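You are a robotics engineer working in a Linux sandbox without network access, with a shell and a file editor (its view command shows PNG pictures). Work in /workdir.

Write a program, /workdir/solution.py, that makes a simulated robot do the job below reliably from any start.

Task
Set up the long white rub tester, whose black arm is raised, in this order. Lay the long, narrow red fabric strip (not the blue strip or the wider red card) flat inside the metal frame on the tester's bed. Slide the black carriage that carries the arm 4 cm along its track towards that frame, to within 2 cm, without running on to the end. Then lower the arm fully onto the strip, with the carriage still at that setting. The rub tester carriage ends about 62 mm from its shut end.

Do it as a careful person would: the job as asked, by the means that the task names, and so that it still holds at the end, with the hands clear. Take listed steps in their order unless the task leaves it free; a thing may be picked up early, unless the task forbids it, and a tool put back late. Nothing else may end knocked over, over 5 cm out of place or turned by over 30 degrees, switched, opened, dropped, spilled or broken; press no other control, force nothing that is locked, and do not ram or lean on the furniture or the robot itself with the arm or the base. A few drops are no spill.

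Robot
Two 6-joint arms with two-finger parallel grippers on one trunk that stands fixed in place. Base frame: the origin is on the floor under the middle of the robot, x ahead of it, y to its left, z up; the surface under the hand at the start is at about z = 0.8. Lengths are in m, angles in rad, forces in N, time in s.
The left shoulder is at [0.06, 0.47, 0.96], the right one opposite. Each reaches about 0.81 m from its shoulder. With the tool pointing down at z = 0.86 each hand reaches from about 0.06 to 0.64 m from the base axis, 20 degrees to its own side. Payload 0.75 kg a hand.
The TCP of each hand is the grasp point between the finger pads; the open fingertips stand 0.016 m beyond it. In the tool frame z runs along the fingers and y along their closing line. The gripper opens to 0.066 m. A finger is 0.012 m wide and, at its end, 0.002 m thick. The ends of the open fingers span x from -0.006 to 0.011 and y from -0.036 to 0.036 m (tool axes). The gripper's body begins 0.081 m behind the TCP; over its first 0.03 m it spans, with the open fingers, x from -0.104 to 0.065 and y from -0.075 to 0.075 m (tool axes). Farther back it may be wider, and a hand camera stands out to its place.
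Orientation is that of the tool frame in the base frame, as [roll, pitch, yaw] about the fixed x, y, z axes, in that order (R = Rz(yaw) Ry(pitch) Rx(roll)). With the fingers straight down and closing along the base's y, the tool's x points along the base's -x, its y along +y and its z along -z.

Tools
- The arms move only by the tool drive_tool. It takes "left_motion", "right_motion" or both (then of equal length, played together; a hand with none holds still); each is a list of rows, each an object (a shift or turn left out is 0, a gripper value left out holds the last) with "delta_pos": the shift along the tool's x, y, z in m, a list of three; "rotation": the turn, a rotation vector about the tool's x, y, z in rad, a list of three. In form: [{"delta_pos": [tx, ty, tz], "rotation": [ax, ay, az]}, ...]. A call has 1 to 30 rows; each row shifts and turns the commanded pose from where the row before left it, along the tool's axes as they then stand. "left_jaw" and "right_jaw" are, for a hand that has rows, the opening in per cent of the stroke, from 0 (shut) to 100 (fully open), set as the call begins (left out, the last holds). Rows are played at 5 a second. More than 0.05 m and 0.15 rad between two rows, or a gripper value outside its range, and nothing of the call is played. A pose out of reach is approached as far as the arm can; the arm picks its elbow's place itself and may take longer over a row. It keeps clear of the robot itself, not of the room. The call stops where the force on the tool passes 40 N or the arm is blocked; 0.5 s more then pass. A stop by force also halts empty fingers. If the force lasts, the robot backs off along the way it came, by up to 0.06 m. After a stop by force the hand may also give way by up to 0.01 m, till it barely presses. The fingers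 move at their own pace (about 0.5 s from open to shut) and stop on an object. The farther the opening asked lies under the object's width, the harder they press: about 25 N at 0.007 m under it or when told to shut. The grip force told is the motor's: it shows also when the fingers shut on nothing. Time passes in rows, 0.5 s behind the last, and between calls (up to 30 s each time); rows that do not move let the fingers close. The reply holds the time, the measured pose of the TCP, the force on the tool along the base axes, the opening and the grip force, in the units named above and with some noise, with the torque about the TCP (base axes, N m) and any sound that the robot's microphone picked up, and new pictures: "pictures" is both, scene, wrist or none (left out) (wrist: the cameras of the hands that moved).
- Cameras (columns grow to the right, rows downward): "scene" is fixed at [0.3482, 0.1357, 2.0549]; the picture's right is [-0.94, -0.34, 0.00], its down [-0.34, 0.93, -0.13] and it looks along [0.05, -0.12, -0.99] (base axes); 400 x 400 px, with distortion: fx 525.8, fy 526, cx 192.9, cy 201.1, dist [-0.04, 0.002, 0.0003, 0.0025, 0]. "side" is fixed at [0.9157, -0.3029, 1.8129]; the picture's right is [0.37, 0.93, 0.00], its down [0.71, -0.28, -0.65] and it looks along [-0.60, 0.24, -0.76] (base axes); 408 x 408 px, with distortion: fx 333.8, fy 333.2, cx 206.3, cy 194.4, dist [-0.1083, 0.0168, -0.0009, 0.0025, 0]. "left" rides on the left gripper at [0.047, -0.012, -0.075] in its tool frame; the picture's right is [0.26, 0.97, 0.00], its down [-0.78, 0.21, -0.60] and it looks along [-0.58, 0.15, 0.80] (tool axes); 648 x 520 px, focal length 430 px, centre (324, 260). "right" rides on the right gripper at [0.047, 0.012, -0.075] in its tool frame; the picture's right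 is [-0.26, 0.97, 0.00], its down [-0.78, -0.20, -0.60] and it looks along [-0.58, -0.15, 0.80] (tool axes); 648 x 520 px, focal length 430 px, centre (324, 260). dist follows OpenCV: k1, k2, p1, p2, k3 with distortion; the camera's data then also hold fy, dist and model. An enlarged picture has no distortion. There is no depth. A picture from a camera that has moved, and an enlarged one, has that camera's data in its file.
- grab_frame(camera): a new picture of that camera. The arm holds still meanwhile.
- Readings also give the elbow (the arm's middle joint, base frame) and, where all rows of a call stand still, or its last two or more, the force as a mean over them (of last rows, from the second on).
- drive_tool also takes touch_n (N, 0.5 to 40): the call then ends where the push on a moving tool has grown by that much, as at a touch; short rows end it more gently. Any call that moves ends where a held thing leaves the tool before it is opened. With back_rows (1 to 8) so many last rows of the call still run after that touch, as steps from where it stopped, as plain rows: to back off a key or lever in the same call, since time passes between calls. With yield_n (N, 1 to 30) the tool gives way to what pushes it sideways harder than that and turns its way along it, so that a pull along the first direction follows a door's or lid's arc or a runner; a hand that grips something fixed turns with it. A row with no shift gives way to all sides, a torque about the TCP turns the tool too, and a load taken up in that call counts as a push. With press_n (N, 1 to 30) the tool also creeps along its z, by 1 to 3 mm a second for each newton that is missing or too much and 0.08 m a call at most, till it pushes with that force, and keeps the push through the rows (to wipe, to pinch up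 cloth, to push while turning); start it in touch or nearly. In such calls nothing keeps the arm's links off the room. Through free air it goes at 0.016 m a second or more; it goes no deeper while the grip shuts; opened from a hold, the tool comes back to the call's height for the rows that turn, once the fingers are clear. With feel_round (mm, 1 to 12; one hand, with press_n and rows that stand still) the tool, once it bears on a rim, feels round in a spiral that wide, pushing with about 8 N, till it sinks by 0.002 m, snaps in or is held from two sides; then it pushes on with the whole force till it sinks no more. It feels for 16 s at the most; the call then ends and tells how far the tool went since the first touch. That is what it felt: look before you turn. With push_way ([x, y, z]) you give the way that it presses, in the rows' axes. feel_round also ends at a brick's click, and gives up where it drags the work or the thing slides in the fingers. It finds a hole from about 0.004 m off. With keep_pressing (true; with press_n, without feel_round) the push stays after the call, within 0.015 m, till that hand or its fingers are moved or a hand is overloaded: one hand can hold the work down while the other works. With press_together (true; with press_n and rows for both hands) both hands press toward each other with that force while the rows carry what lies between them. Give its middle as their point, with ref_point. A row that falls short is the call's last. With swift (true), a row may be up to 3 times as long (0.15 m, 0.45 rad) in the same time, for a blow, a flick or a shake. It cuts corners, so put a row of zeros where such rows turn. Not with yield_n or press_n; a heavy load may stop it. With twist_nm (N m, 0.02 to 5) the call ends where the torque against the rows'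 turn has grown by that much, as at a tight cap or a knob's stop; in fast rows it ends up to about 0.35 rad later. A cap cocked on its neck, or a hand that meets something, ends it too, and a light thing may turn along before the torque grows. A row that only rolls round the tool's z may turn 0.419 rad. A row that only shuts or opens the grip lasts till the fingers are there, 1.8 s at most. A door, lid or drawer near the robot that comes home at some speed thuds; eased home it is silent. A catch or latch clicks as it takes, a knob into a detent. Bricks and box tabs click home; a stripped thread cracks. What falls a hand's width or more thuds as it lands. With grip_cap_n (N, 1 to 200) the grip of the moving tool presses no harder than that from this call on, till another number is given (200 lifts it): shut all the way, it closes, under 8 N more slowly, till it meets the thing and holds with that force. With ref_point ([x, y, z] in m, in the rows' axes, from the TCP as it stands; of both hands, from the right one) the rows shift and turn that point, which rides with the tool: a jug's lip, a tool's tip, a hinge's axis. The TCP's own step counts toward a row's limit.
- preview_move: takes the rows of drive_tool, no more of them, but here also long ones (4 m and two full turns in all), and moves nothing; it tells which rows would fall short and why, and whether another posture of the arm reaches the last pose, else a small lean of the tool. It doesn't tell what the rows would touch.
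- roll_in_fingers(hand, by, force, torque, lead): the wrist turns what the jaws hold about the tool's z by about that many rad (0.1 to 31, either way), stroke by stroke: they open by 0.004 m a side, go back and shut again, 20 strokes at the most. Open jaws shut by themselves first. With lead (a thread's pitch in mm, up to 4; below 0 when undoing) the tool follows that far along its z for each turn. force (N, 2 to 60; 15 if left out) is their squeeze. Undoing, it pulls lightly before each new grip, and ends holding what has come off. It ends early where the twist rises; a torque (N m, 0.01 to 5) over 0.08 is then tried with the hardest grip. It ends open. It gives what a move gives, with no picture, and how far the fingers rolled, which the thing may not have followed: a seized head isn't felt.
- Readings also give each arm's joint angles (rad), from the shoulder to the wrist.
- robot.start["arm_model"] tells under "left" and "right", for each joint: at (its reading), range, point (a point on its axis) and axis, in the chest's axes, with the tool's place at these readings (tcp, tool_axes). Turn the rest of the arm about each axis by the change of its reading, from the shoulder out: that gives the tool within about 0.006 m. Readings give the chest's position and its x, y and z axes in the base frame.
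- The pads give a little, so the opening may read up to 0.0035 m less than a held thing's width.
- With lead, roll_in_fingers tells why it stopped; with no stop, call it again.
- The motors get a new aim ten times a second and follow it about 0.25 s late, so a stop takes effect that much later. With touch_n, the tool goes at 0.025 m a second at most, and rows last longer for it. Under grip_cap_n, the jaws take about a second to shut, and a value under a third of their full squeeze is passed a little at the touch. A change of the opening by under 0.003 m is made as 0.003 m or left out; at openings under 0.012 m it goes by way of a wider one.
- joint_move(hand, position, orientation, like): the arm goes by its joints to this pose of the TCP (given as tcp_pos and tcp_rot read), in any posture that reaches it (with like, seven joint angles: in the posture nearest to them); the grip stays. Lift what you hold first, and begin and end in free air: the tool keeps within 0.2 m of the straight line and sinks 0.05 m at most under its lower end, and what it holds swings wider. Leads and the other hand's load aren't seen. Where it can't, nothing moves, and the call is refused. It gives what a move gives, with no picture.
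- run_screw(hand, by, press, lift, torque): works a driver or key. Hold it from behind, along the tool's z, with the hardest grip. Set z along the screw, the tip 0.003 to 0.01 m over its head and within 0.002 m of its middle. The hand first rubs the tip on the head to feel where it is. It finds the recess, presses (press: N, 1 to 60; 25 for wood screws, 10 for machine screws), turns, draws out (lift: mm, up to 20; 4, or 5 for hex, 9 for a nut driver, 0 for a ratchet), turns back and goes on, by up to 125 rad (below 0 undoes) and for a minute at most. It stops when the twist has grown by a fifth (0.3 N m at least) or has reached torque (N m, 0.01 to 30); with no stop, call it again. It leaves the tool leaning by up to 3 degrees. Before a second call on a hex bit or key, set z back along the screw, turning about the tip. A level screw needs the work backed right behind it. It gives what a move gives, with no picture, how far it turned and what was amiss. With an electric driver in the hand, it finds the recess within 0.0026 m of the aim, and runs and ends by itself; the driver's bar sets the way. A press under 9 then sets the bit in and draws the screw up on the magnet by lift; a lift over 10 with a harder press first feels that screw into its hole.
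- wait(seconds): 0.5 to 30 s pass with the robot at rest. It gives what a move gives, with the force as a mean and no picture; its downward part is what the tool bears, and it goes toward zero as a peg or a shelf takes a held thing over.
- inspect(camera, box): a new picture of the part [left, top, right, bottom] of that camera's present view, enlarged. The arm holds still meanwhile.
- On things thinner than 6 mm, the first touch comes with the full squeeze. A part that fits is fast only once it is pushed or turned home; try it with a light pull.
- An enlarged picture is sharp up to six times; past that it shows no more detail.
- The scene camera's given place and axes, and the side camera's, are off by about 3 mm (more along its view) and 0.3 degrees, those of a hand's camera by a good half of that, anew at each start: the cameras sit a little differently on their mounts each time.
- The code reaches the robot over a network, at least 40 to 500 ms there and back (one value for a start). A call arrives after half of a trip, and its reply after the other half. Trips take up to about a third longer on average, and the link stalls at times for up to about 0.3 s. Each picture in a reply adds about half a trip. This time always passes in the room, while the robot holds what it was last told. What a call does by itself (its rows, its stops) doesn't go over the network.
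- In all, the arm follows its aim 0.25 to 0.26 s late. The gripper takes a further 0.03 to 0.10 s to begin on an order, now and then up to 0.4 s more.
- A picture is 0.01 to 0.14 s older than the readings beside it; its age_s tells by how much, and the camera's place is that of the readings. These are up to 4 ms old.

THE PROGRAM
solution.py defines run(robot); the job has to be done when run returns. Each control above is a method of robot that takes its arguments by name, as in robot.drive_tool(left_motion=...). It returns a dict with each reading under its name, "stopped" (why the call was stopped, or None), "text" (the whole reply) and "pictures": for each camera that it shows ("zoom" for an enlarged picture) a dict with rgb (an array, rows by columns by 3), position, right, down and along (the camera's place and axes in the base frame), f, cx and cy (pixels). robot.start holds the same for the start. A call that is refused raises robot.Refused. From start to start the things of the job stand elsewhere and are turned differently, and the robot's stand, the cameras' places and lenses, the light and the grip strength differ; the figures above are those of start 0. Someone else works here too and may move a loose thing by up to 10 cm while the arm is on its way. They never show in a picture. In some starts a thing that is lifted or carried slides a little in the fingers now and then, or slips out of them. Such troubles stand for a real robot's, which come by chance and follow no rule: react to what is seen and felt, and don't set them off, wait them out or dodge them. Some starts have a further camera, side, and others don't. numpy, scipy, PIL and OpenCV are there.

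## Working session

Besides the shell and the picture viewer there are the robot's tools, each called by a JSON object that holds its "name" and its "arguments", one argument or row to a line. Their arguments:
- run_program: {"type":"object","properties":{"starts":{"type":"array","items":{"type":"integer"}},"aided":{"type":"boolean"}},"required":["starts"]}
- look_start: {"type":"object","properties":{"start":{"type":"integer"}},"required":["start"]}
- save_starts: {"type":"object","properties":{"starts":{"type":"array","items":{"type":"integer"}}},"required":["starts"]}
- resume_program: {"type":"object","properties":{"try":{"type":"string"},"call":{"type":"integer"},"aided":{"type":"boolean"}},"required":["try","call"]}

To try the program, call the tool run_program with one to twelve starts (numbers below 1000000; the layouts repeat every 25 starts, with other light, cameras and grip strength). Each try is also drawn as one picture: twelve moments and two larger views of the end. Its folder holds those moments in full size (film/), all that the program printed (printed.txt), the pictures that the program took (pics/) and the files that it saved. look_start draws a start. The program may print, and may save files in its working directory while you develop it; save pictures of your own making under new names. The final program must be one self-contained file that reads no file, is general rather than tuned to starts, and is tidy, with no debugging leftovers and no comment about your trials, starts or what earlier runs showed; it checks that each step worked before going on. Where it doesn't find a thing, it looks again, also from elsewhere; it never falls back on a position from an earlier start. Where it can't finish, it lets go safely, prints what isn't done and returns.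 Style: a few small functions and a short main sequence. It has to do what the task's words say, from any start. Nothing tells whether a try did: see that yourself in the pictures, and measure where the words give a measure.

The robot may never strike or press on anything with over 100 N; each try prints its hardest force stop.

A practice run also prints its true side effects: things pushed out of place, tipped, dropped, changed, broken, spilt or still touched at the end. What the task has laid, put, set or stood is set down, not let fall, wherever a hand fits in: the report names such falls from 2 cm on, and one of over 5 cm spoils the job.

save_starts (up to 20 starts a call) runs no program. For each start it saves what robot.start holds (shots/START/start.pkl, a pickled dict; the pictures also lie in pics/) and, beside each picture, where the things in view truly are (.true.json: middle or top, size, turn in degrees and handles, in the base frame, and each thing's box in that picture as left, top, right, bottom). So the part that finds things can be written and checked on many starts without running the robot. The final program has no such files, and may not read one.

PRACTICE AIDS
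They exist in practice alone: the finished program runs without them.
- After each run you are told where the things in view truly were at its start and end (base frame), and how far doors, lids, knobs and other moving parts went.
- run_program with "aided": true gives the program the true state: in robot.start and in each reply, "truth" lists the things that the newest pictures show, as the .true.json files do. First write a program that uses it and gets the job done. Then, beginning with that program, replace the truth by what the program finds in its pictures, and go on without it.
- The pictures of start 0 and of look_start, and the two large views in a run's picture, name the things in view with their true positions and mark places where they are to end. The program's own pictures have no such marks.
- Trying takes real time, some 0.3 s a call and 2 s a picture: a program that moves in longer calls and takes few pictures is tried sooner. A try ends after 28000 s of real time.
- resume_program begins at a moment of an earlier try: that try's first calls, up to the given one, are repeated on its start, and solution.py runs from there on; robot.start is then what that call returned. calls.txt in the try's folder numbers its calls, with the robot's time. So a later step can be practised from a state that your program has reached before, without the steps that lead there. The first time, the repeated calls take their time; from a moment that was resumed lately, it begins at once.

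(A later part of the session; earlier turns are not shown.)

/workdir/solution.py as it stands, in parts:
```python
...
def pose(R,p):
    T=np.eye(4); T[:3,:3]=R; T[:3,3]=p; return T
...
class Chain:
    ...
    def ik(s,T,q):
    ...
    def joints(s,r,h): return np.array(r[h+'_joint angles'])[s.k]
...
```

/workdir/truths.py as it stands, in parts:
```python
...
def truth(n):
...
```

```bash
cd /workdir; ls; cat dev_base.py kin.py servo2.py exp.py; ls runs/010_start1 runs/010_start1/pics
```

```text
an1.py
dev_base.py
dv.py
exp.py
kin.py
mont.py
pics
runs
servo.py
servo2.py
shots
solution.py
start0
truths.py
v
import numpy as np, pickle, cv2
from scipy.spatial.transform import Rotation as Rot
np.set_printoptions(precision=4,suppress=True,linewidth=160)
LOG=[]
def pose(R,p):
    T=np.eye(4); T[:3,:3]=R; T[:3,3]=p; return T
def tool(yaw,lean,p):
    "tool -x heads along yaw (deg); lean>0: fingers point ahead along yaw"
    R=Rot.from_euler('z',yaw,degrees=True)*Rot.from_euler('y',180-lean,degrees=True)
    return pose(R.as_matrix(),p)
def read(r,h): return pose(Rot.from_euler('xyz',r[h+'_tcp_rot']).as_matrix(),r[h+'_tcp_pos'])
def diff(A,B):
    return (B[:3,3]-A[:3,3])*1000, np.degrees(Rot.from_matrix(B[:3,:3]@A[:3,:3].T).as_rotvec())
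class Arm:
    def __init__(s,robot,h):
        s.robot,s.h=robot,h; s.r=robot.start; s.cmd=read(s.r,h)
    def rows(s,T,step=0.03,turn=0.12,A=None):
        A=s.cmd if A is None else A
        d=T[:3,3]-A[:3,3]; w=Rot.from_matrix(A[:3,:3].T@T[:3,:3]).as_rotvec()
        n=int(max(np.ceil(np.linalg.norm(d)/step),np.ceil(np.linalg.norm(w)/turn),1))
        out=[]
        for i in range(n):
            R=A[:3,:3]@Rot.from_rotvec(w*i/n).as_matrix()
            out.append({'delta_pos':(R.T@d/n).tolist(),'rotation':(w/n).tolist()})
        return out
    def go(s,T,step=0.03,turn=0.12,still=0,jaw=None,pic=None,tag='',**kw):
        rows=s.rows(T,step,turn)+[{'delta_pos':[0,0,0]}]*still
        while rows:
            a=dict(kw); a[s.h+'_motion']=rows[:30]; rows=rows[30:]
            if jaw is not None: a[s.h+'_jaw']=jaw
            if pic and not rows: a['pictures']=pic
            s.r=s.robot.drive_tool(**a)
            if s.r['stopped']: break
        s.cmd=T.copy(); s.T=read(s.r,s.h)
        LOG.append((tag,s.h,T.copy(),s.r))
        print(tag,s.h,'t',s.r['t'],'cmd',T[:3,3],'err',*[np.round(x,1) for x in diff(T,s.T)],'F',s.r[s.h+'_wrist_force'],'w',s.r[s.h+'_gripper_width'],s.r[s.h+'_finger_force'],s.r['stopped'])
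        return s.r
def zoom(robot,cam,P,half,tag=''):
    p=robot.start['pictures'][cam]
    d=np.array(P)-p['position']; z=d@p['along']
    u=np.array([p['cx']+p['f']*(d@p['right'])/z,p['cy']+p['f']*(d@p['down'])/z]); h=half*p['f']/z
    n=p['rgb'].shape[0]
    u=np.clip(u,h,n-h)
    r=robot.inspect(camera=cam,box=[int(u[0]-h),int(u[1]-h),int(u[0]+h),int(u[1]+h)])
    LOG.append((tag,cam,None,r)); return r
def save(): pickle.dump(LOG,open('log.pkl','wb'))
class Chain:
    def __init__(s,start,h):
        m=start['arm_model'][h]; k=[0,1,3,4,5,6]
        base=np.array(start['chest position']); A=np.array(start['chest axes']).T
        s.k=k
        s.at=np.array(m['at'])[k]; s.lim=np.array(m['range'])[k]
        s.pt=np.array(m['point'])[k]@A.T+base; s.ax=np.array(m['axis'])[k]@A.T
        s.ax/=np.linalg.norm(s.ax,axis=1)[:,None]
        s.home=pose(Rot.from_matrix(A@np.array(m['tool_axes']).T).as_matrix(),A@m['tcp']+base)
    def fk(s,q,jac=False):
        T=np.eye(4); ax=[];pt=[]
        for i in range(6):
            ax.append(T[:3,:3]@s.ax[i]); pt.append(T[:3,:3]@s.pt[i]+T[:3,3])
            R=cv2.Rodrigues(s.ax[i]*(q[i]-s.at[i]))[0]
            T=T@pose(R,s.pt[i]-R@s.pt[i])
        T=T@s.home
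        if not jac: return T
        ax=np.array(ax)
        return T,np.vstack([np.cross(ax,T[:3,3]-np.array(pt)).T,ax.T])
    def ik(s,T,q):
        q=np.array(q,float)
        for _ in range(60):
            F,J=s.fk(q,True)
            e=np.r_[T[:3,3]-F[:3,3],cv2.Rodrigues(T[:3,:3]@F[:3,:3].T)[0].ravel()]
            if np.abs(e).max()<1e-6: return q
            d=J.T@np.linalg.solve(J@J.T+1e-5*np.eye(6),e)
            q=np.clip(q+d*min(1,0.4/np.abs(d).max()),*s.lim.T)
        return None
    def joints(s,r,h): return np.array(r[h+'_joint angles'])[s.k]
class Sv(Arm):
    def __init__(s,robot,h):
        super().__init__(robot,h)
        s.ch=Chain(robot.start,h); s.q=s.ch.joints(s.r,h); s.T=s.cmd.copy()
    def to(s,T,n=1,tol=1.5,**k):
        for i in range(n):
            e=diff(s.T,s.cmd)
            C=T.copy()
            if np.linalg.norm(T[:3,3]-s.T[:3,3])<0.045:
                d=e[0]/1000; d[2]=np.clip(d[2],-0.01,0.008)
                C[:3,3]+=d; C[:3,:3]=Rot.from_rotvec(np.radians(e[1])*0.7).as_matrix()@T[:3,:3]
            s.go(C,still=2,**k)
            m=diff(T,s.T); print('      miss',np.round(m[0],1),np.round(m[1],1))
            if np.linalg.norm(m[0])<tol: break
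def tip(yaw,lean,p):
    T=tool(yaw,lean,p); T[:3,3]-=0.016*T[:3,2]; return T
def show(r):
    tr=r.get('truth') or []
    tr=tr['things'] if isinstance(tr,dict) else tr
    print('   TRUTH',[(t['name'],t.get('now'),t.get('centre')) for t in tr if t['name'] in('rub tester carriage','rub tester arm')], [l for l in r['text'].split('\n') if 'sound' in l or 'hear' in l])
def run(robot):
    tr=robot.start['truth']; tr=tr['things'] if isinstance(tr,dict) else tr
    bed=np.array([t for t in tr if t['name']=='rub tester bed'][0]['top'])
    s=[t for t in tr if t['name']=='rub specimen'][0]
    c=np.array(s['centre']); c[2]=0.8
    yaw=(s['yaw']+65)%180-65
    R=Sv(robot,'right'); L=28
    h=np.array([np.cos(np.radians(yaw)),np.sin(np.radians(yaw)),0]); up=np.array([0,0,1.])
    R.to(tip(yaw,10,c-0.05*h+0.13*up),pic='wrist',tag='s0')
    R.to(tip(yaw,L,c-0.085*h+0.085*up),pic='wrist',tag='s1')
    R.to(tip(yaw,L,c-0.03*h+0.045*up),pic='wrist',tag='s2')
    R.to(tip(yaw,L,c+0.022*up),n=2,pic='wrist',tag='s3')
    LOG.append(('z','right',None,robot.inspect(camera='right',box=[140,100,480,372])))
    R.to(tip(yaw,L,c+0.13*up),tag='up')
    h=np.array([0,1.,0])
    R.to(tip(90,10,bed-0.06*h+0.14*up),pic='wrist',tag='f0')
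    R.to(tip(90,L,bed-0.085*h+0.085*up),pic='wrist',tag='f1')
    R.to(tip(90,L,bed-0.03*h+0.045*up),pic='wrist',tag='f2')
    R.to(tip(90,L,bed+0.025*up),n=2,pic='wrist',tag='f3')
    R.to(tip(90,L,bed+0.015*up),n=2,pic='wrist',tag='f4')
    LOG.append(('z','right',None,robot.inspect(camera='right',box=[140,100,480,372])))
    save()
runs/010_start1:
calls.txt
film
film.png
log.pkl
pics
printed.txt
solution.py

runs/010_start1/pics:
000_left.json
000_left.png
000_right.json
000_right.png
000_scene.json
000_scene.png
000_side.json
000_side.png
001_right.json
001_right.png
002_right.json
002_right.png
004_right.json
004_right.png
005_right.json
005_right.png
006_zoom.json
006_zoom.png
009_right.json
009_right.png
010_right.json
010_right.png
011_right.json
011_right.png
013_right.json
013_right.png
014_right.json
014_right.png
015_right.json
015_right.png
016_right.json
016_right.png
018_zoom.json
018_zoom.png
```

```bash
cd /workdir; cat dv.py mont.py truths.py servo.py; cat shots/0/pics/000_scene.true.json | head -120
```

```text
exec(open('/workdir/dev_base.py').read()); exec(open('/workdir/kin.py').read())
import json,glob,sys
from mont import mont
def project(p,P):
    d=np.asarray(P,float)-p['position']; z=d@p['along']; x=(d@p['right'])/z; y=(d@p['down'])/z
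    if 'dist' in p:
        k1,k2,p1,p2,k3=p['dist']; r=x*x+y*y; k=1+r*(k1+r*(k2+r*k3))
        x,y=x*k+2*p1*x*y+p2*(r+2*x*x),y*k+p1*(r+2*y*y)+2*p2*x*y
    return np.stack([p['cx']+p['f']*x,p['cy']+p.get('fy',p['f'])*y],-1)
def rect(p,o,u,v,us,vs):
    P=np.array(o)+us[None,:,None]*np.array(u)+vs[:,None,None]*np.array(v)
    m=project(p,P).astype(np.float32)
    return cv2.remap(p['rgb'],m[...,0],m[...,1],cv2.INTER_LINEAR)
def gridded(p,o,u,v,ur,vr,res,step=0.01):
    us=np.arange(*ur,res); vs=np.arange(*vr,res)
    im=rect(p,o,u,v,us,vs)[...,::-1].copy(); ov=im.copy()
    for a in np.arange(np.ceil(ur[0]/step),ur[1]/step):
        x=int(round((a*step-ur[0])/res)); cv2.line(ov,(x,0),(x,len(vs)),(0,255,0),1)
        if a%2==0: cv2.putText(im,'%d'%round(a*step*1000),(x+1,10),0,0.35,(0,0,255),1);cv2.putText(ov,'%d'%round(a*step*1000),(x+1,10),0,0.35,(0,0,255),1)
    for a in np.arange(np.ceil(vr[0]/step),vr[1]/step):
        y=int(round((a*step-vr[0])/res)); cv2.line(ov,(0,y),(len(us),y),(0,255,0),1)
        if a%2==0: cv2.putText(im,'%d'%round(a*step*1000),(0,y-1),0,0.35,(0,0,255),1);cv2.putText(ov,'%d'%round(a*step*1000),(0,y-1),0,0.35,(0,0,255),1)
    return cv2.addWeighted(im,0.75,ov,0.25,0)
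def loadpic(f):
    p=json.load(open(f.replace('.png','.json')))
    p={k:(np.array(v) if isinstance(v,list) else v) for k,v in p.items()}
    p['rgb']=cv2.imread(f)[...,::-1].copy(); return p
def boxedges(lo,hi):
    c=[np.array([[lo[0],hi[0]][i>>2&1],[lo[1],hi[1]][i>>1&1],[lo[2],hi[2]][i&1]]) for i in range(8)]
    return [(c[i],c[i|b]) for i in range(8) for b in (1,2,4) if not i&b]
def draw(im,p,segs,T=np.eye(4),col=(0,0,255),k=1):
    for a,b in segs:
        P=np.linspace(a,b,40)@T[:3,:3].T+T[:3,3]
        P=P[(P-p['position'])@p['along']>0.02]
        if len(P)>1: cv2.polylines(im,[np.int32(((project(p,P)+0.5)*k-0.5)*16)],False,col,1,cv2.LINE_AA,4)
    return im
# tester frame here: x = base x, y = base y, origin frame centre on bed
TM=boxedges([-.028,-.083,0.003],[.028,.083,0.003])+boxedges([-.033,-.088,0.003],[.033,.088,0.003])+boxedges([-.04,-.113,-.05],[.1,.382,0])+boxedges([-.018,.389,.004],[.034,.423,.028])+[(np.array([.032,.25,.008]),np.array([.032,.484,.008]))]
import sys,cv2,numpy as np
def mont(files,out,cols=3,h=None,label=True):
    ims=[cv2.imread(f) if isinstance(f,str) else f for f in files]
    H=h or max(i.shape[0] for i in ims)
    ims=[cv2.resize(i,(int(i.shape[1]*H/i.shape[0]),H),interpolation=cv2.INTER_AREA if i.shape[0]>H else cv2.INTER_CUBIC) for i in ims]
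    W=max(i.shape[1] for i in ims)
    ims=[np.pad(i,((0,0),(0,W-i.shape[1]),(0,0))) for i in ims]
    for i,f in zip(ims,files):
        if label and isinstance(f,str): cv2.putText(i,'/'.join(f.split('/')[-3::2]),(4,14),0,0.45,(0,255,255),1)
    while len(ims)%cols: ims.append(np.zeros_like(ims[0]))
    cv2.imwrite(out,np.vstack([np.hstack(ims[i:i+cols]) for i in range(0,len(ims),cols)]))
if __name__=='__main__':
    mont(sys.argv[4:],sys.argv[1],int(sys.argv[2]),int(sys.argv[3]))
import json,glob,pickle,numpy as np
def truth(n):
    out=[]
    seen=set()
    for c in ('scene','side','left','right'):
        try: d=json.load(open(f'shots/{n}/pics/000_{c}.true.json'))
        except FileNotFoundError: continue
        for t in d['things']:
            k=(t['name'],tuple(t.get('centre',t.get('top'))))
            if k not in seen:
                seen.add(k); out.append(t)
    return out
if __name__=='__main__':
  for n in range(40):
    s=pickle.load(open(f'shots/{n}/start.pkl','rb'))
    print(n,list(s['pictures']),s['pictures']['scene']['position'],s['pictures']['scene']['rgb'].shape,s['pictures']['scene']['f'], s['chest position'], s['left_tcp_pos'])
    for t in truth(n):
        print('    ',{k:v for k,v in t.items() if k not in('box','size','tilt','moves','foot_top_z')})
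class Servo(Arm):
    def __init__(s,robot,h):
        super().__init__(robot,h)
        s.ch=Chain(robot.start,h); s.q=s.ch.joints(s.r,h); s.qc=s.q.copy()
        s.lag=np.radians([[0.12,1.2,0.3,0.1,-0.2,0.2],[-0.12,0.0,-0.6,-0.1,0.5,-0.2]])
    def go(s,T,**k):
        r=super().go(T,**k)
        q=s.ch.ik(s.T,s.ch.joints(r,s.h))
        s.q=q if q is not None else s.ch.joints(r,s.h)
        qc=s.ch.ik(T,s.q); s.qc=qc if qc is not None else s.q
        return r
    def step(s,T,**k):
        q=s.ch.ik(T,s.q); d=q-s.q
        moving=np.abs(d)>np.radians([0.04,0.04,0.06,0.15,0.15,0.2])
        way=(d>0).astype(int); j=np.arange(6)
        qc=np.where(moving,q-s.lag[way,j],s.qc)
        s.go(s.ch.fk(qc),**k)
        s.lag[way[moving],j[moving]]=(s.q-s.qc)[moving]
        e=diff(T,s.T)
        print('     d',np.round(np.degrees(d),2),'left',np.round(np.degrees(q-s.q),2),'lag',np.round(np.degrees(s.q-s.qc),2),'miss',np.round(e[0],1),np.round(e[1],1))
        return e
    def settle(s,T,tol=1.0,n=5,**k):
        for i in range(n):
            e=s.step(T,still=2,**k)
            if np.linalg.norm(e[0])<tol and np.linalg.norm(e[1])<0.5: break
def tip(yaw,lean,p):
    T=tool(yaw,lean,p); T[:3,3]-=0.016*T[:3,2]; return T
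def show(r):
    tr=r.get('truth') or []
    tr=tr['things'] if isinstance(tr,dict) else tr
    print('   TRUTH',[(t['name'],t.get('now'),t.get('centre')) for t in tr if t['name'] in('rub tester carriage','rub tester arm')], [l for l in r['text'].split('\n') if 'sound' in l or 'hear' in l])
{"time_s": 0.0, "things": [{"name": "rub specimen", "centre": [0.39, -0.074, 0.803], "size": [0.16, 0.05, 0.006], "yaw": 0.0, "tilt": 0, "foot_top_z": [0.8, 0.806], "box": [174, 161, 244, 203]}, {"name": "rub tester bed", "top": [0.55, -0.135, 0.862], "size": [0.166, 0.056], "yaw": -90.0}, {"name": "rub tester carriage", "centre": [0.558, 0.271, 0.878], "moves": "slides", "axis": [0.0, -1.0, 0.0], "now": 0.0216, "shut_open": [0.0, 0.102], "box": [70, 284, 100, 307]}, {"name": "rub tester arm", "centre": [0.55, 0.132, 1.066], "handles": [[0.55, 0.066, 1.18]], "moves": "turns", "axis": [-1.0, 0.0, 0.0], "pivot": [0.55, 0.271, 0.904], "now": 49.2, "shut_open": [-1.0, 50.0], "box": [82, 153, 118, 302]}, {"name": "rub specimen", "centre": [0.37, 0.238, 0.803], "size": [0.16, 0.05, 0.006], "yaw": 90.0, "tilt": 0, "foot_top_z": [0.8, 0.806], "box": [150, 272, 194, 345]}]}
```

```bash
cd /workdir; python3 mont.py v/a.png 3 520 runs/010_start2/pics/0{01,02,03,04,05,06,07,08}_right.png 2>/dev/null; ls runs/010_start2/pics/*png runs/010_start3/pics/*png | tr '\n' ' '; python3 mont.py v/a.png 3 420 $(ls runs/010_start2/pics/0*_right.png runs/010_start2/pics/*zoom.png| sort | tail -n +2)
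```

```text
runs/010_start2/pics/000_left.png runs/010_start2/pics/000_right.png runs/010_start2/pics/000_scene.png runs/010_start2/pics/000_side.png runs/010_start2/pics/001_right.png runs/010_start2/pics/002_right.png runs/010_start2/pics/004_right.png runs/010_start2/pics/005_right.png runs/010_start2/pics/006_zoom.png runs/010_start2/pics/009_right.png runs/010_start2/pics/010_right.png runs/010_start2/pics/011_right.png runs/010_start2/pics/013_right.png runs/010_start2/pics/014_right.png runs/010_start2/pics/015_right.png runs/010_start2/pics/016_right.png runs/010_start2/pics/018_zoom.png runs/010_start3/pics/000_left.png runs/010_start3/pics/000_right.png runs/010_start3/pics/000_scene.png runs/010_start3/pics/000_side.png runs/010_start3/pics/001_right.png runs/010_start3/pics/002_right.png runs/010_start3/pics/004_right.png runs/010_start3/pics/005_right.png runs/010_start3/pics/006_right.png runs/010_start3/pics/008_zoom.png runs/010_start3/pics/010_right.png runs/010_start3/pics/012_right.png runs/010_start3/pics/013_right.png runs/010_start3/pics/014_right.png runs/010_start3/pics/016_right.png runs/010_start3/pics/017_right.png runs/010_start3/pics/018_right.png runs/010_start3/pics/019_zoom.png 
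```

View /workdir/v/a.png

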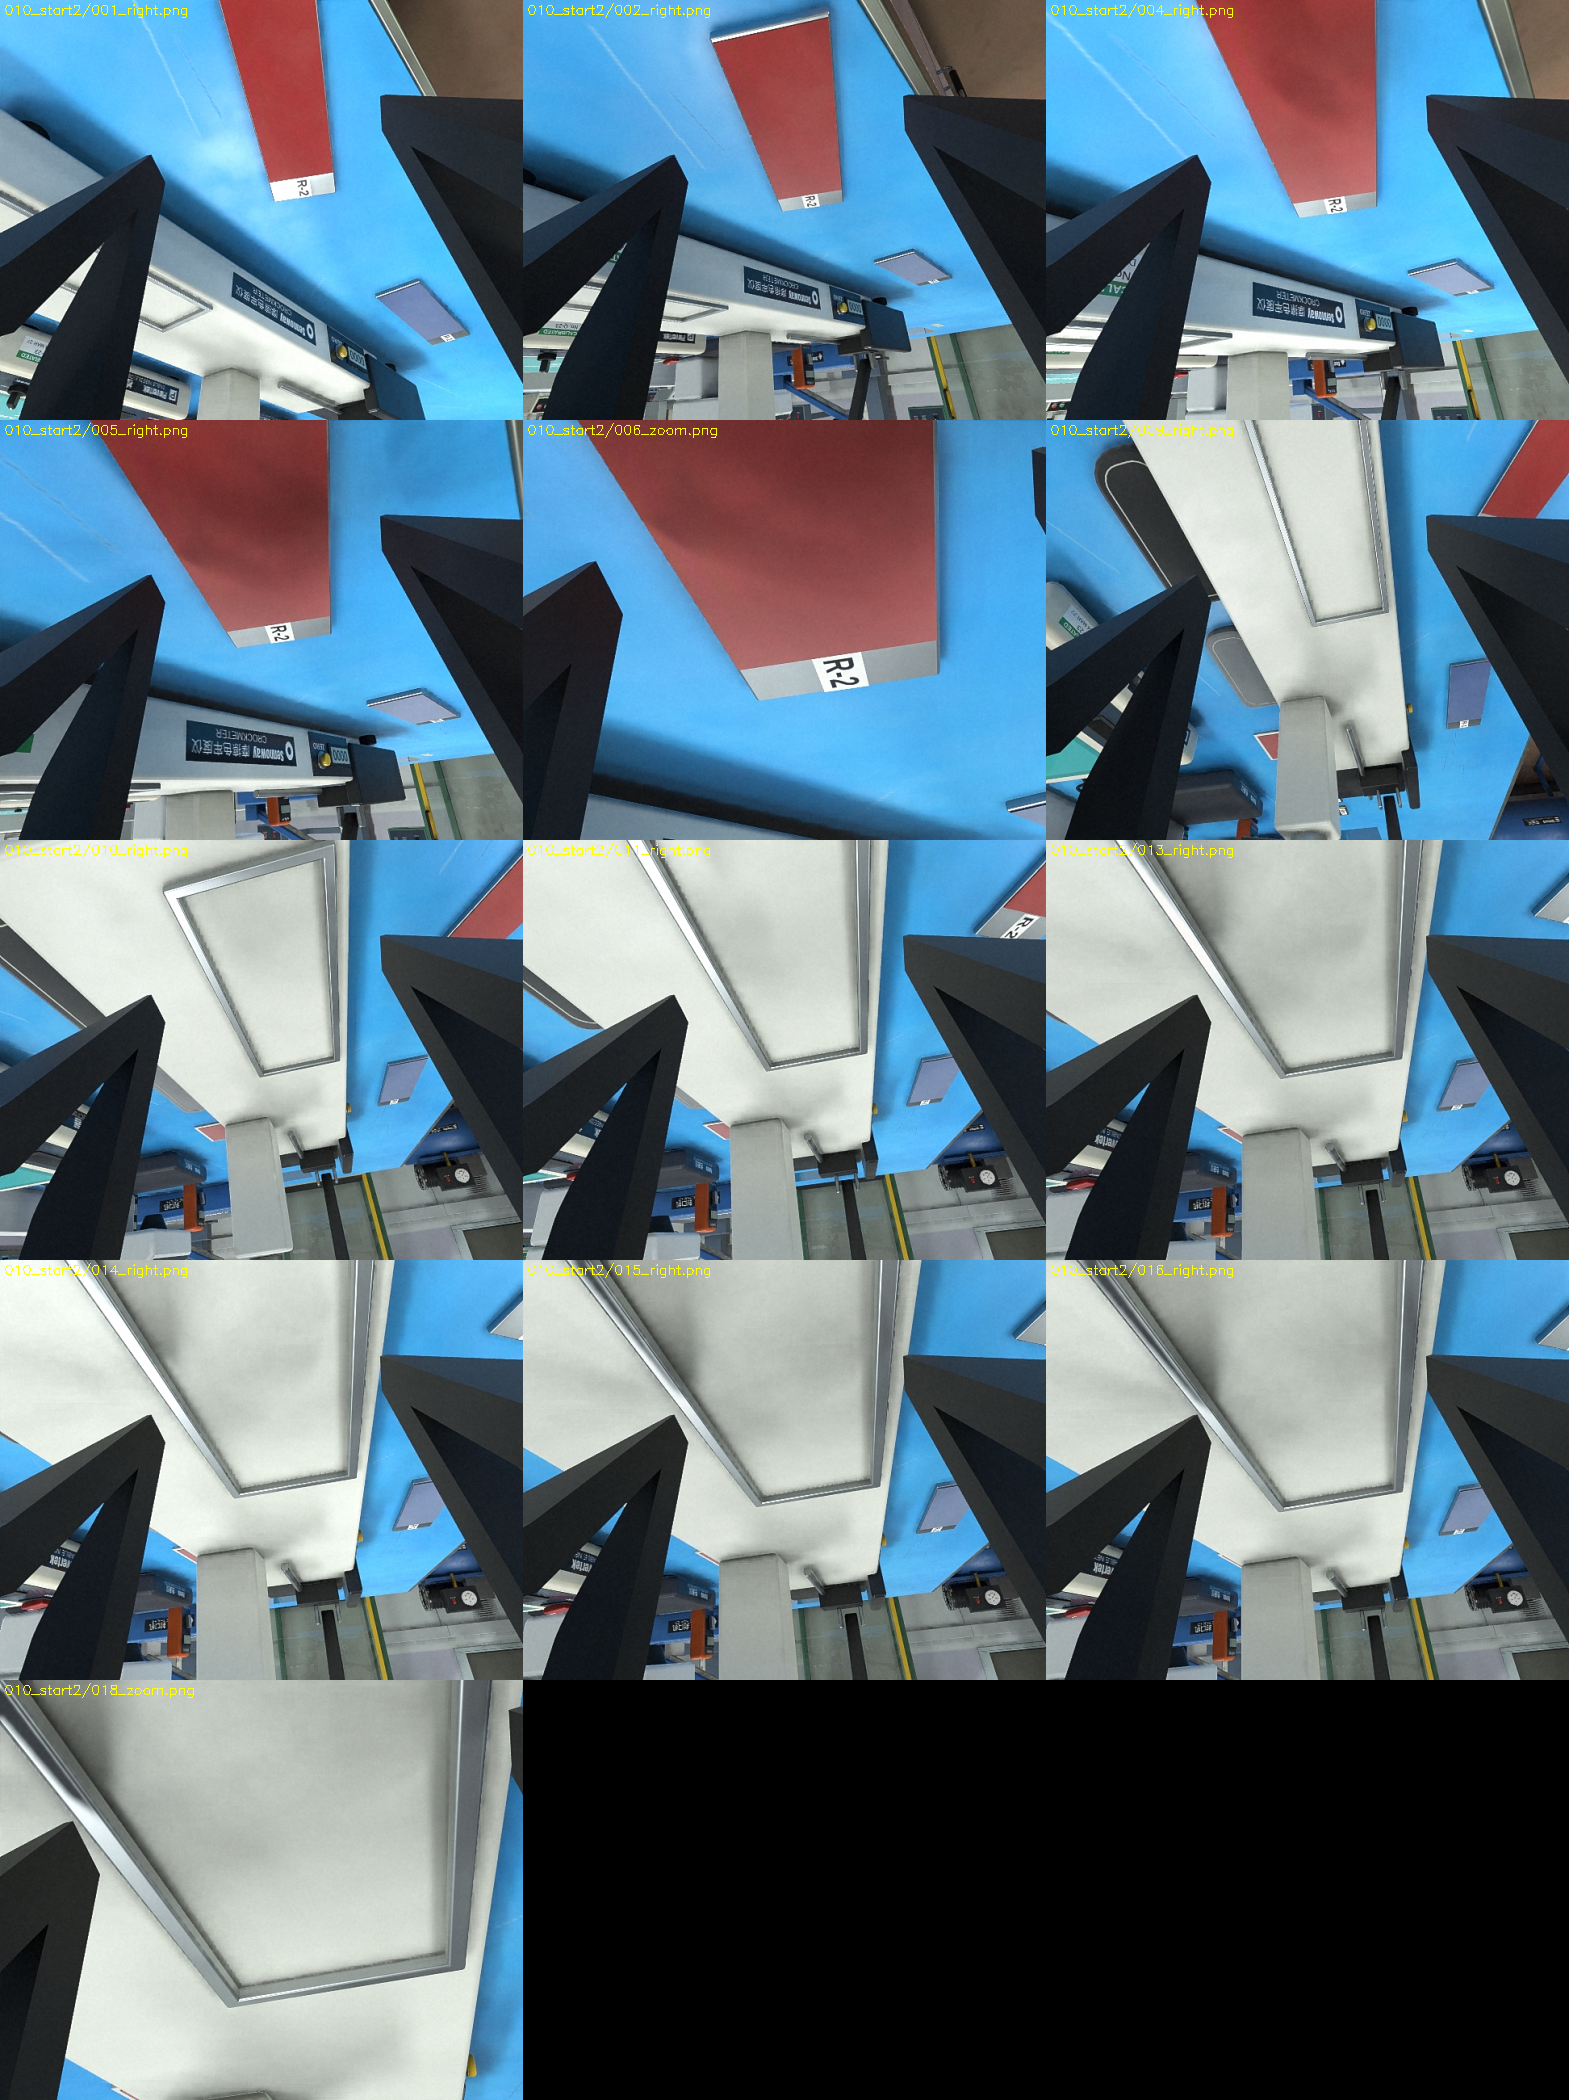

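```bash
cd /workdir; python3 mont.py v/a.png 4 380 runs/006_start*/pics/002_zoom.png; python3 - <<'E'
import pickle,numpy as np
from truths import truth
for n in range(40):
    s=pickle.load(open(f'shots/{n}/start.pkl','rb')); p=s['pictures']['scene']
    t=truth(n)
    print(n,np.round(p['position'],2),int(p['f']),[x['now'] for x in t if 'now' in x],[ (x['centre'][:2],x['yaw']) for x in t if x['name']=='rub specimen'][:1], np.round(s['chest position'],3))
E
```

```text
0 [0.35 0.14 2.05] 525 [0.0216, 49.2] [([0.39, -0.074], 0.0)] [-0.   -0.    0.96]
1 [0.6  0.03 2.02] 301 [0.0216, 49.2] [([0.352, -0.139], -79.0)] [-0.   -0.    0.96]
2 [ 0.73 -0.21  2.34] 525 [0.0216, 49.2] [([0.377, -0.124], 62.0)] [-0.   -0.    0.96]
3 [0.79 0.18 2.32] 433 [0.0216, 49.2] [([0.378, -0.199], -165.0)] [-0.   -0.    0.96]
4 [ 0.6  -0.01  2.03] 304 [0.0216, 49.2] [([0.402, -0.171], 65.0)] [-0.   -0.    0.96]
5 [ 0.61 -0.17  2.  ] 325 [0.0216, 49.2] [([0.335, -0.147], 76.0)] [ 0.   -0.    0.96]
6 [0.58 0.02 2.03] 302 [0.0216, 49.2] [([0.363, -0.157], 79.0)] [-0.    0.    0.96]
7 [ 0.68 -0.17  1.99] 321 [0.0216, 49.2] [([0.414, -0.038], 43.0)] [-0.    0.    0.96]
8 [0.18 0.   2.05] 450 [0.0216, 49.2] [([0.36, -0.059], 46.0)] [0.   0.   0.96]
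9 [0.82 0.19 2.31] 436 [0.0216, 49.2] [([0.416, -0.171], -47.0)] [ 0.   -0.    0.96]
10 [ 0.58 -0.25  2.  ] 497 [0.0216, 49.2] [([0.399, -0.148], 0.0)] [-0.    0.    0.96]
11 [0.64 0.07 2.01] 301 [0.0216, 49.2] [([0.375, -0.093], 165.0)] [ 0.   -0.    0.96]
12 [0.6  0.02 2.03] 509 [0.0216, 49.2] [([0.414, 0.06], 47.0)] [0.   0.   0.96]
13 [ 0.81 -0.2   2.31] 436 [0.0216, 49.2] [([0.381, -0.231], -13.0)] [-0.    0.    0.96]
14 [ 0.32 -0.07  2.06] 510 [0.0216, 49.2] [([0.414, -0.12], 47.0)] [-0.   -0.    0.96]
15 [0.58 0.1  2.03] 422 [0.0216, 49.2] [([0.401, -0.143], 60.0)] [-0.    0.    0.96]
16 [ 0.32 -0.12  2.06] 441 [0.0216, 49.2] [([0.401, -0.249], -104.0)] [-0.   -0.    0.96]
17 [ 0.56 -0.07  2.03] 517 [0.0216, 49.2] [([0.36, -0.093], -124.0)] [-0.   -0.    0.96]
18 [0.57 0.05 2.03] 437 [0.0216, 49.2] [([0.365, -0.026], 92.0)] [ 0.   -0.    0.96]
19 [0.59 0.18 2.01] 505 [0.0216, 49.2] [([0.378, -0.187], 172.0)] [-0.   -0.    0.96]
20 [0.56 0.04 2.04] 525 [0.0216, 49.2] [([0.367, -0.223], -90.0)] [0.   0.   0.96]
21 [0.32 0.09 2.06] 490 [0.0216, 49.2] [([0.409, -0.234], 90.0)] [-0.   -0.    0.96]
22 [0.55 0.06 2.04] 525 [0.0216, 49.2] [([0.405, -0.109], -50.0)] [ 0.   -0.    0.96]
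23 [ 0.63 -0.05  2.02] 303 [0.0216, 49.2] [([0.39, -0.063], -132.0)] [-0.    0.    0.96]
24 [0.66 0.06 2.02] 306 [0.0216, 49.2] [([0.423, -0.073], 85.0)] [-0.    0.    0.96]
25 [ 0.43 -0.02  2.06] 525 [0.0216, 49.2] [([0.39, -0.074], 0.0)] [-0.    0.    0.96]
26 [ 0.58 -0.02  2.03] 300 [0.0216, 49.2] [([0.352, -0.139], -79.0)] [-0.   -0.    0.96]
27 [ 0.66 -0.06  2.01] 304 [0.0216, 49.2] [([0.377, -0.124], 62.0)] [0.   0.   0.96]
28 [ 0.78 -0.15  2.33] 427 [0.0216, 49.2] [([0.378, -0.199], -165.0)] [0.   0.   0.96]
29 [0.6  0.09 2.03] 443 [0.0216, 49.2] [([0.402, -0.171], 65.0)] [0.   0.   0.96]
30 [0.58 0.09 2.02] 428 [0.0216, 49.2] [([0.335, -0.147], 76.0)] [-0.   -0.    0.96]
31 [ 0.67 -0.13  1.99] 371 [0.0216, 49.2] [([0.363, -0.157], 79.0)] [-0.   -0.    0.96]
32 [ 0.86 -0.16  2.31] 429 [0.0216, 49.2] [([0.414, -0.038], 43.0)] [ 0.   -0.    0.96]
33 [ 0.57 -0.12  2.02] 519 [0.0216, 49.2] [([0.36, -0.059], 46.0)] [ 0.   -0.    0.96]
34 [ 0.79 -0.23  2.32] 450 [0.0216, 49.2] [([0.416, -0.171], -47.0)] [-0.   -0.    0.96]
35 [ 0.8  -0.17  2.32] 431 [0.0216, 49.2] [([0.399, -0.148], 0.0)] [-0.    0.    0.96]
36 [ 0.54 -0.04  2.04] 525 [0.0216, 49.2] [([0.375, -0.093], 165.0)] [0.   0.   0.96]
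37 [ 0.57 -0.05  2.04] 470 [0.0216, 49.2] [([0.414, 0.06], 47.0)] [-0.    0.    0.96]
38 [ 0.61 -0.01  2.03] 303 [0.0216, 49.2] [([0.381, -0.231], -13.0)] [-0.   -0.    0.96]
39 [ 0.65 -0.21  1.99] 358 [0.0216, 49.2] [([0.414, -0.12], 47.0)] [-0.   -0.    0.96]
```

View /workdir/v/a.png

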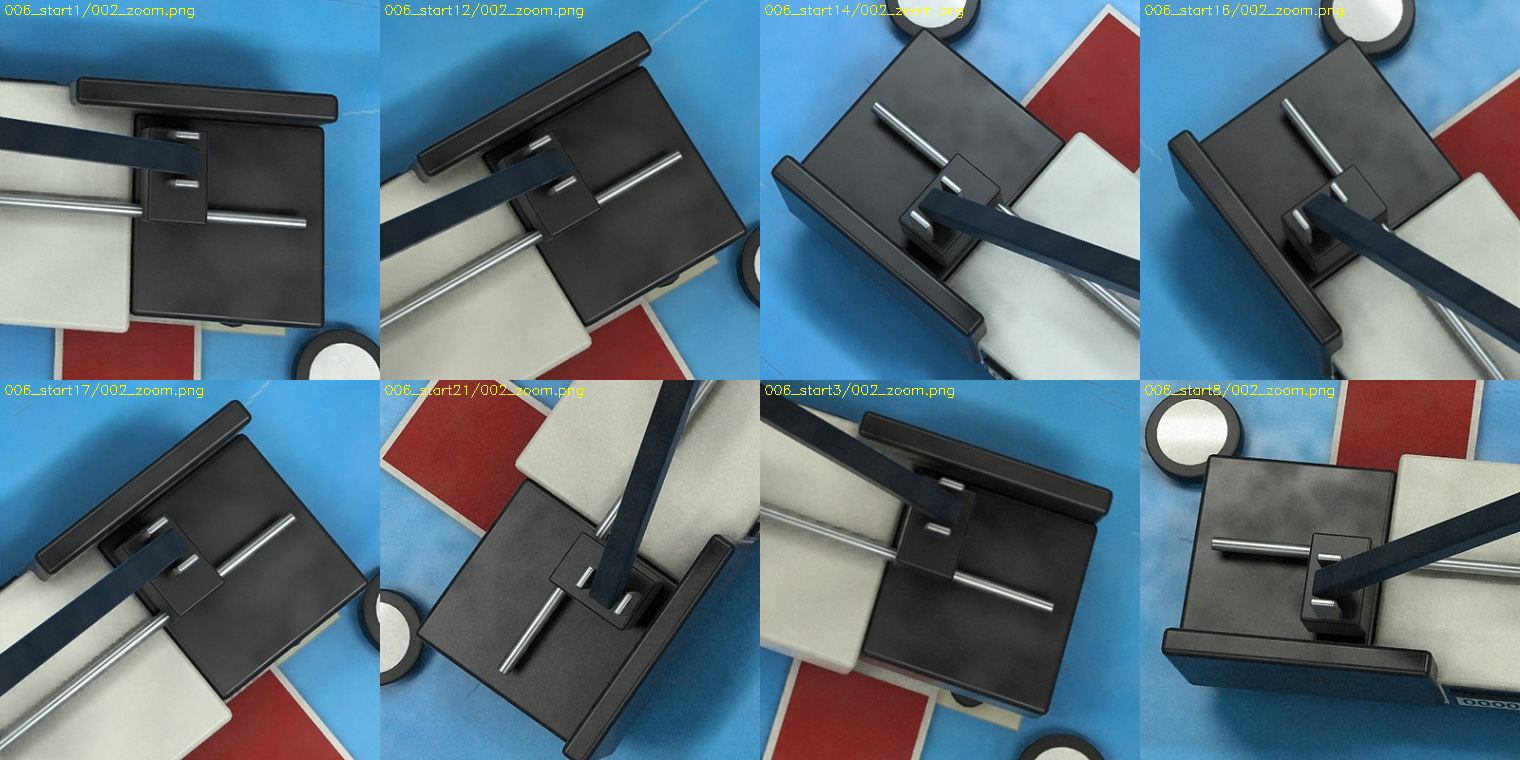

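```bash
cd /workdir; cat > t1.py <<'E'
from dv import *
st=pickle.load(open('shots/0/start.pkl','rb'))
ch=Chain(st,'left'); q0=ch.joints(st,'left'); print(np.degrees(ch.lim).T)
def grip(H,a,r,psi,th):
    R0=Rot.from_euler('y',th,degrees=True).as_matrix()@Rot.from_euler('z',-psi,degrees=True).as_matrix()@np.array([[0,0,1],[1,0,0],[0,1,0.]])
    Rx=Rot.from_euler('x',-a,degrees=True).as_matrix()
    return pose(Rx@R0,H+Rx@[0,-r,0])
H=np.array([.55,.231,.904])
for r,psi,th in [(.25,25,15),(.28,25,15),(.28,35,15),(.30,35,15),(.22,20,15)]:
    q=q0; print(r,psi,th)
    for a in (49,35,20,10,0):
        T=grip(H,a,r,psi,th); w=T[:3,3]-0.2*T[:3,2]
        q2=ch.ik(T,q if a<49 else np.radians([-30,20,60,0,30,40]))
        print('  ',a,T[:3,3],round(np.linalg.norm(w-[.06,.47,.96]),3),None if q2 is None else np.round(np.degrees(q2)))
        if q2 is not None:q=q2
E
python3 t1.py; cat runs/007_start0/solution.py | tail -25
```

```text
[[-175.0002 -103.9999    2.0002 -175.0002 -105.0002 -175.0002]
 [ 175.0002   70.      178.0002  175.0002  125.9997  175.0002]]
0.25 25 15
   49 [0.55   0.067  1.0927] 0.454 [ 45.  25.  94.  26. -42. -63.]
   35 [0.55   0.0262 1.0474] 0.475 [ 48.  32.  88.  33. -37. -81.]
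   20 [ 0.55   -0.0039  0.9895] 0.494 [  50.   39.   82.   42.  -33. -101.]
   10 [ 0.55   -0.0152  0.9474] 0.505 [  51.   43.   78.   49.  -32. -115.]
   0 [ 0.55  -0.019  0.904] 0.513 [  52.   48.   76.   57.  -31. -129.]
0.28 25 15
   49 [0.55   0.0473 1.1153] 0.474 [ 46.  26.  88.  31. -38. -69.]
   35 [0.55   0.0016 1.0646] 0.497 [ 50.  33.  81.  40. -34. -88.]
   20 [ 0.55   -0.0321  0.9998] 0.517 [  52.   42.   74.   51.  -31. -110.]
   10 [ 0.55   -0.0447  0.9526] 0.528 [  53.   47.   70.   59.  -30. -125.]
   0 [ 0.55  -0.049  0.904] 0.537 [  54.   52.   66.   66.  -30. -139.]
0.28 35 15
   49 [0.55   0.0473 1.1153] 0.468 [ 44.  28.  90.  13. -46. -53.]
   35 [0.55   0.0016 1.0646] 0.488 [ 47.  34.  84.  16. -38. -67.]
   20 [ 0.55   -0.0321  0.9998] 0.506 [ 49.  41.  78.  22. -31. -85.]
   10 [ 0.55   -0.0447  0.9526] 0.516 [ 50.  46.  74.  29. -27. -98.]
   0 [ 0.55  -0.049  0.904] 0.523 [  51.   50.   72.   38.  -24. -113.]
0.3 35 15
   49 [0.55   0.0342 1.1304] 0.48 [ 45.  28.  86.  15. -43. -56.]
   35 [ 0.55   -0.0147  1.0761] 0.502 [ 48.  35.  79.  19. -35. -71.]
   20 [ 0.55   -0.0509  1.0066] 0.521 [ 50.  43.  73.  27. -28. -90.]
   10 [ 0.55   -0.0644  0.9561] 0.531 [  51.   48.   69.   35.  -25. -104.]
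   0 [ 0.55  -0.069  0.904] 0.539 [  52.   53.   66.   45.  -22. -121.]
0.22 20 15
   49 [0.55   0.0867 1.07  ] 0.441 [ 44.  24.  98.  31. -42. -65.]
   35 [0.55   0.0508 1.0302] 0.461 [ 47.  30.  92.  38. -38. -84.]
   20 [0.55   0.0243 0.9792] 0.48 [  50.   37.   86.   48.  -36. -105.]
   10 [0.55   0.0143 0.9422] 0.49 [  51.   41.   83.   54.  -35. -118.]
   0 [0.55  0.011 0.904] 0.498 [  52.   45.   81.   60.  -35. -131.]
    def settle(s,T,tol=1.0,n=5,**k):
        for i in range(n):
            e=s.step(T,still=2,**k)
            if np.linalg.norm(e[0])<tol and np.linalg.norm(e[1])<0.5: break
def tip(yaw,lean,p):
    T=tool(yaw,lean,p); T[:3,3]-=0.016*T[:3,2]; return T
def show(r):
    tr=r.get('truth') or []
    tr=tr['things'] if isinstance(tr,dict) else tr
    print('   TRUTH',[(t['name'],t.get('now'),t.get('centre')) for t in tr if t['name'] in('rub tester carriage','rub tester arm')], [l for l in r['text'].split('\n') if 'sound' in l or 'hear' in l])
def run(robot):
    R=Servo(robot,'right'); L=Servo(robot,'left')
    R.go(tool(90,25,[0.5,-0.2,1.0]))
    R.settle(tool(90,25,[0.55,-0.135,0.92]))
    R.settle(tool(90,25,[0.553,-0.137,0.90]))
    R.settle(tool(90,25,[0.550,-0.134,0.895]))
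    R.settle(tool(91,24,[0.548,-0.136,0.897]))
    R.go(tool(60,25,[0.4,-0.3,1.05]))
    L.go(tip(-90,35,[0.555,0.36,0.96]),jaw=0,pic='wrist')
    L.settle(tip(-90,35,[0.555,0.32,0.90]),pic='wrist')
    L.settle(tip(-90,35,[0.555,0.31,0.882]),pic='wrist')
    for y in np.arange(0.30,0.24,-0.01):
        L.step(tip(-90,35,[0.555,y,0.882]),step=0.005,still=2,pic='both'); show(L.r)
    L.go(tip(-90,35,[0.555,0.33,0.93]),pic='both'); show(L.r)
    save()
```

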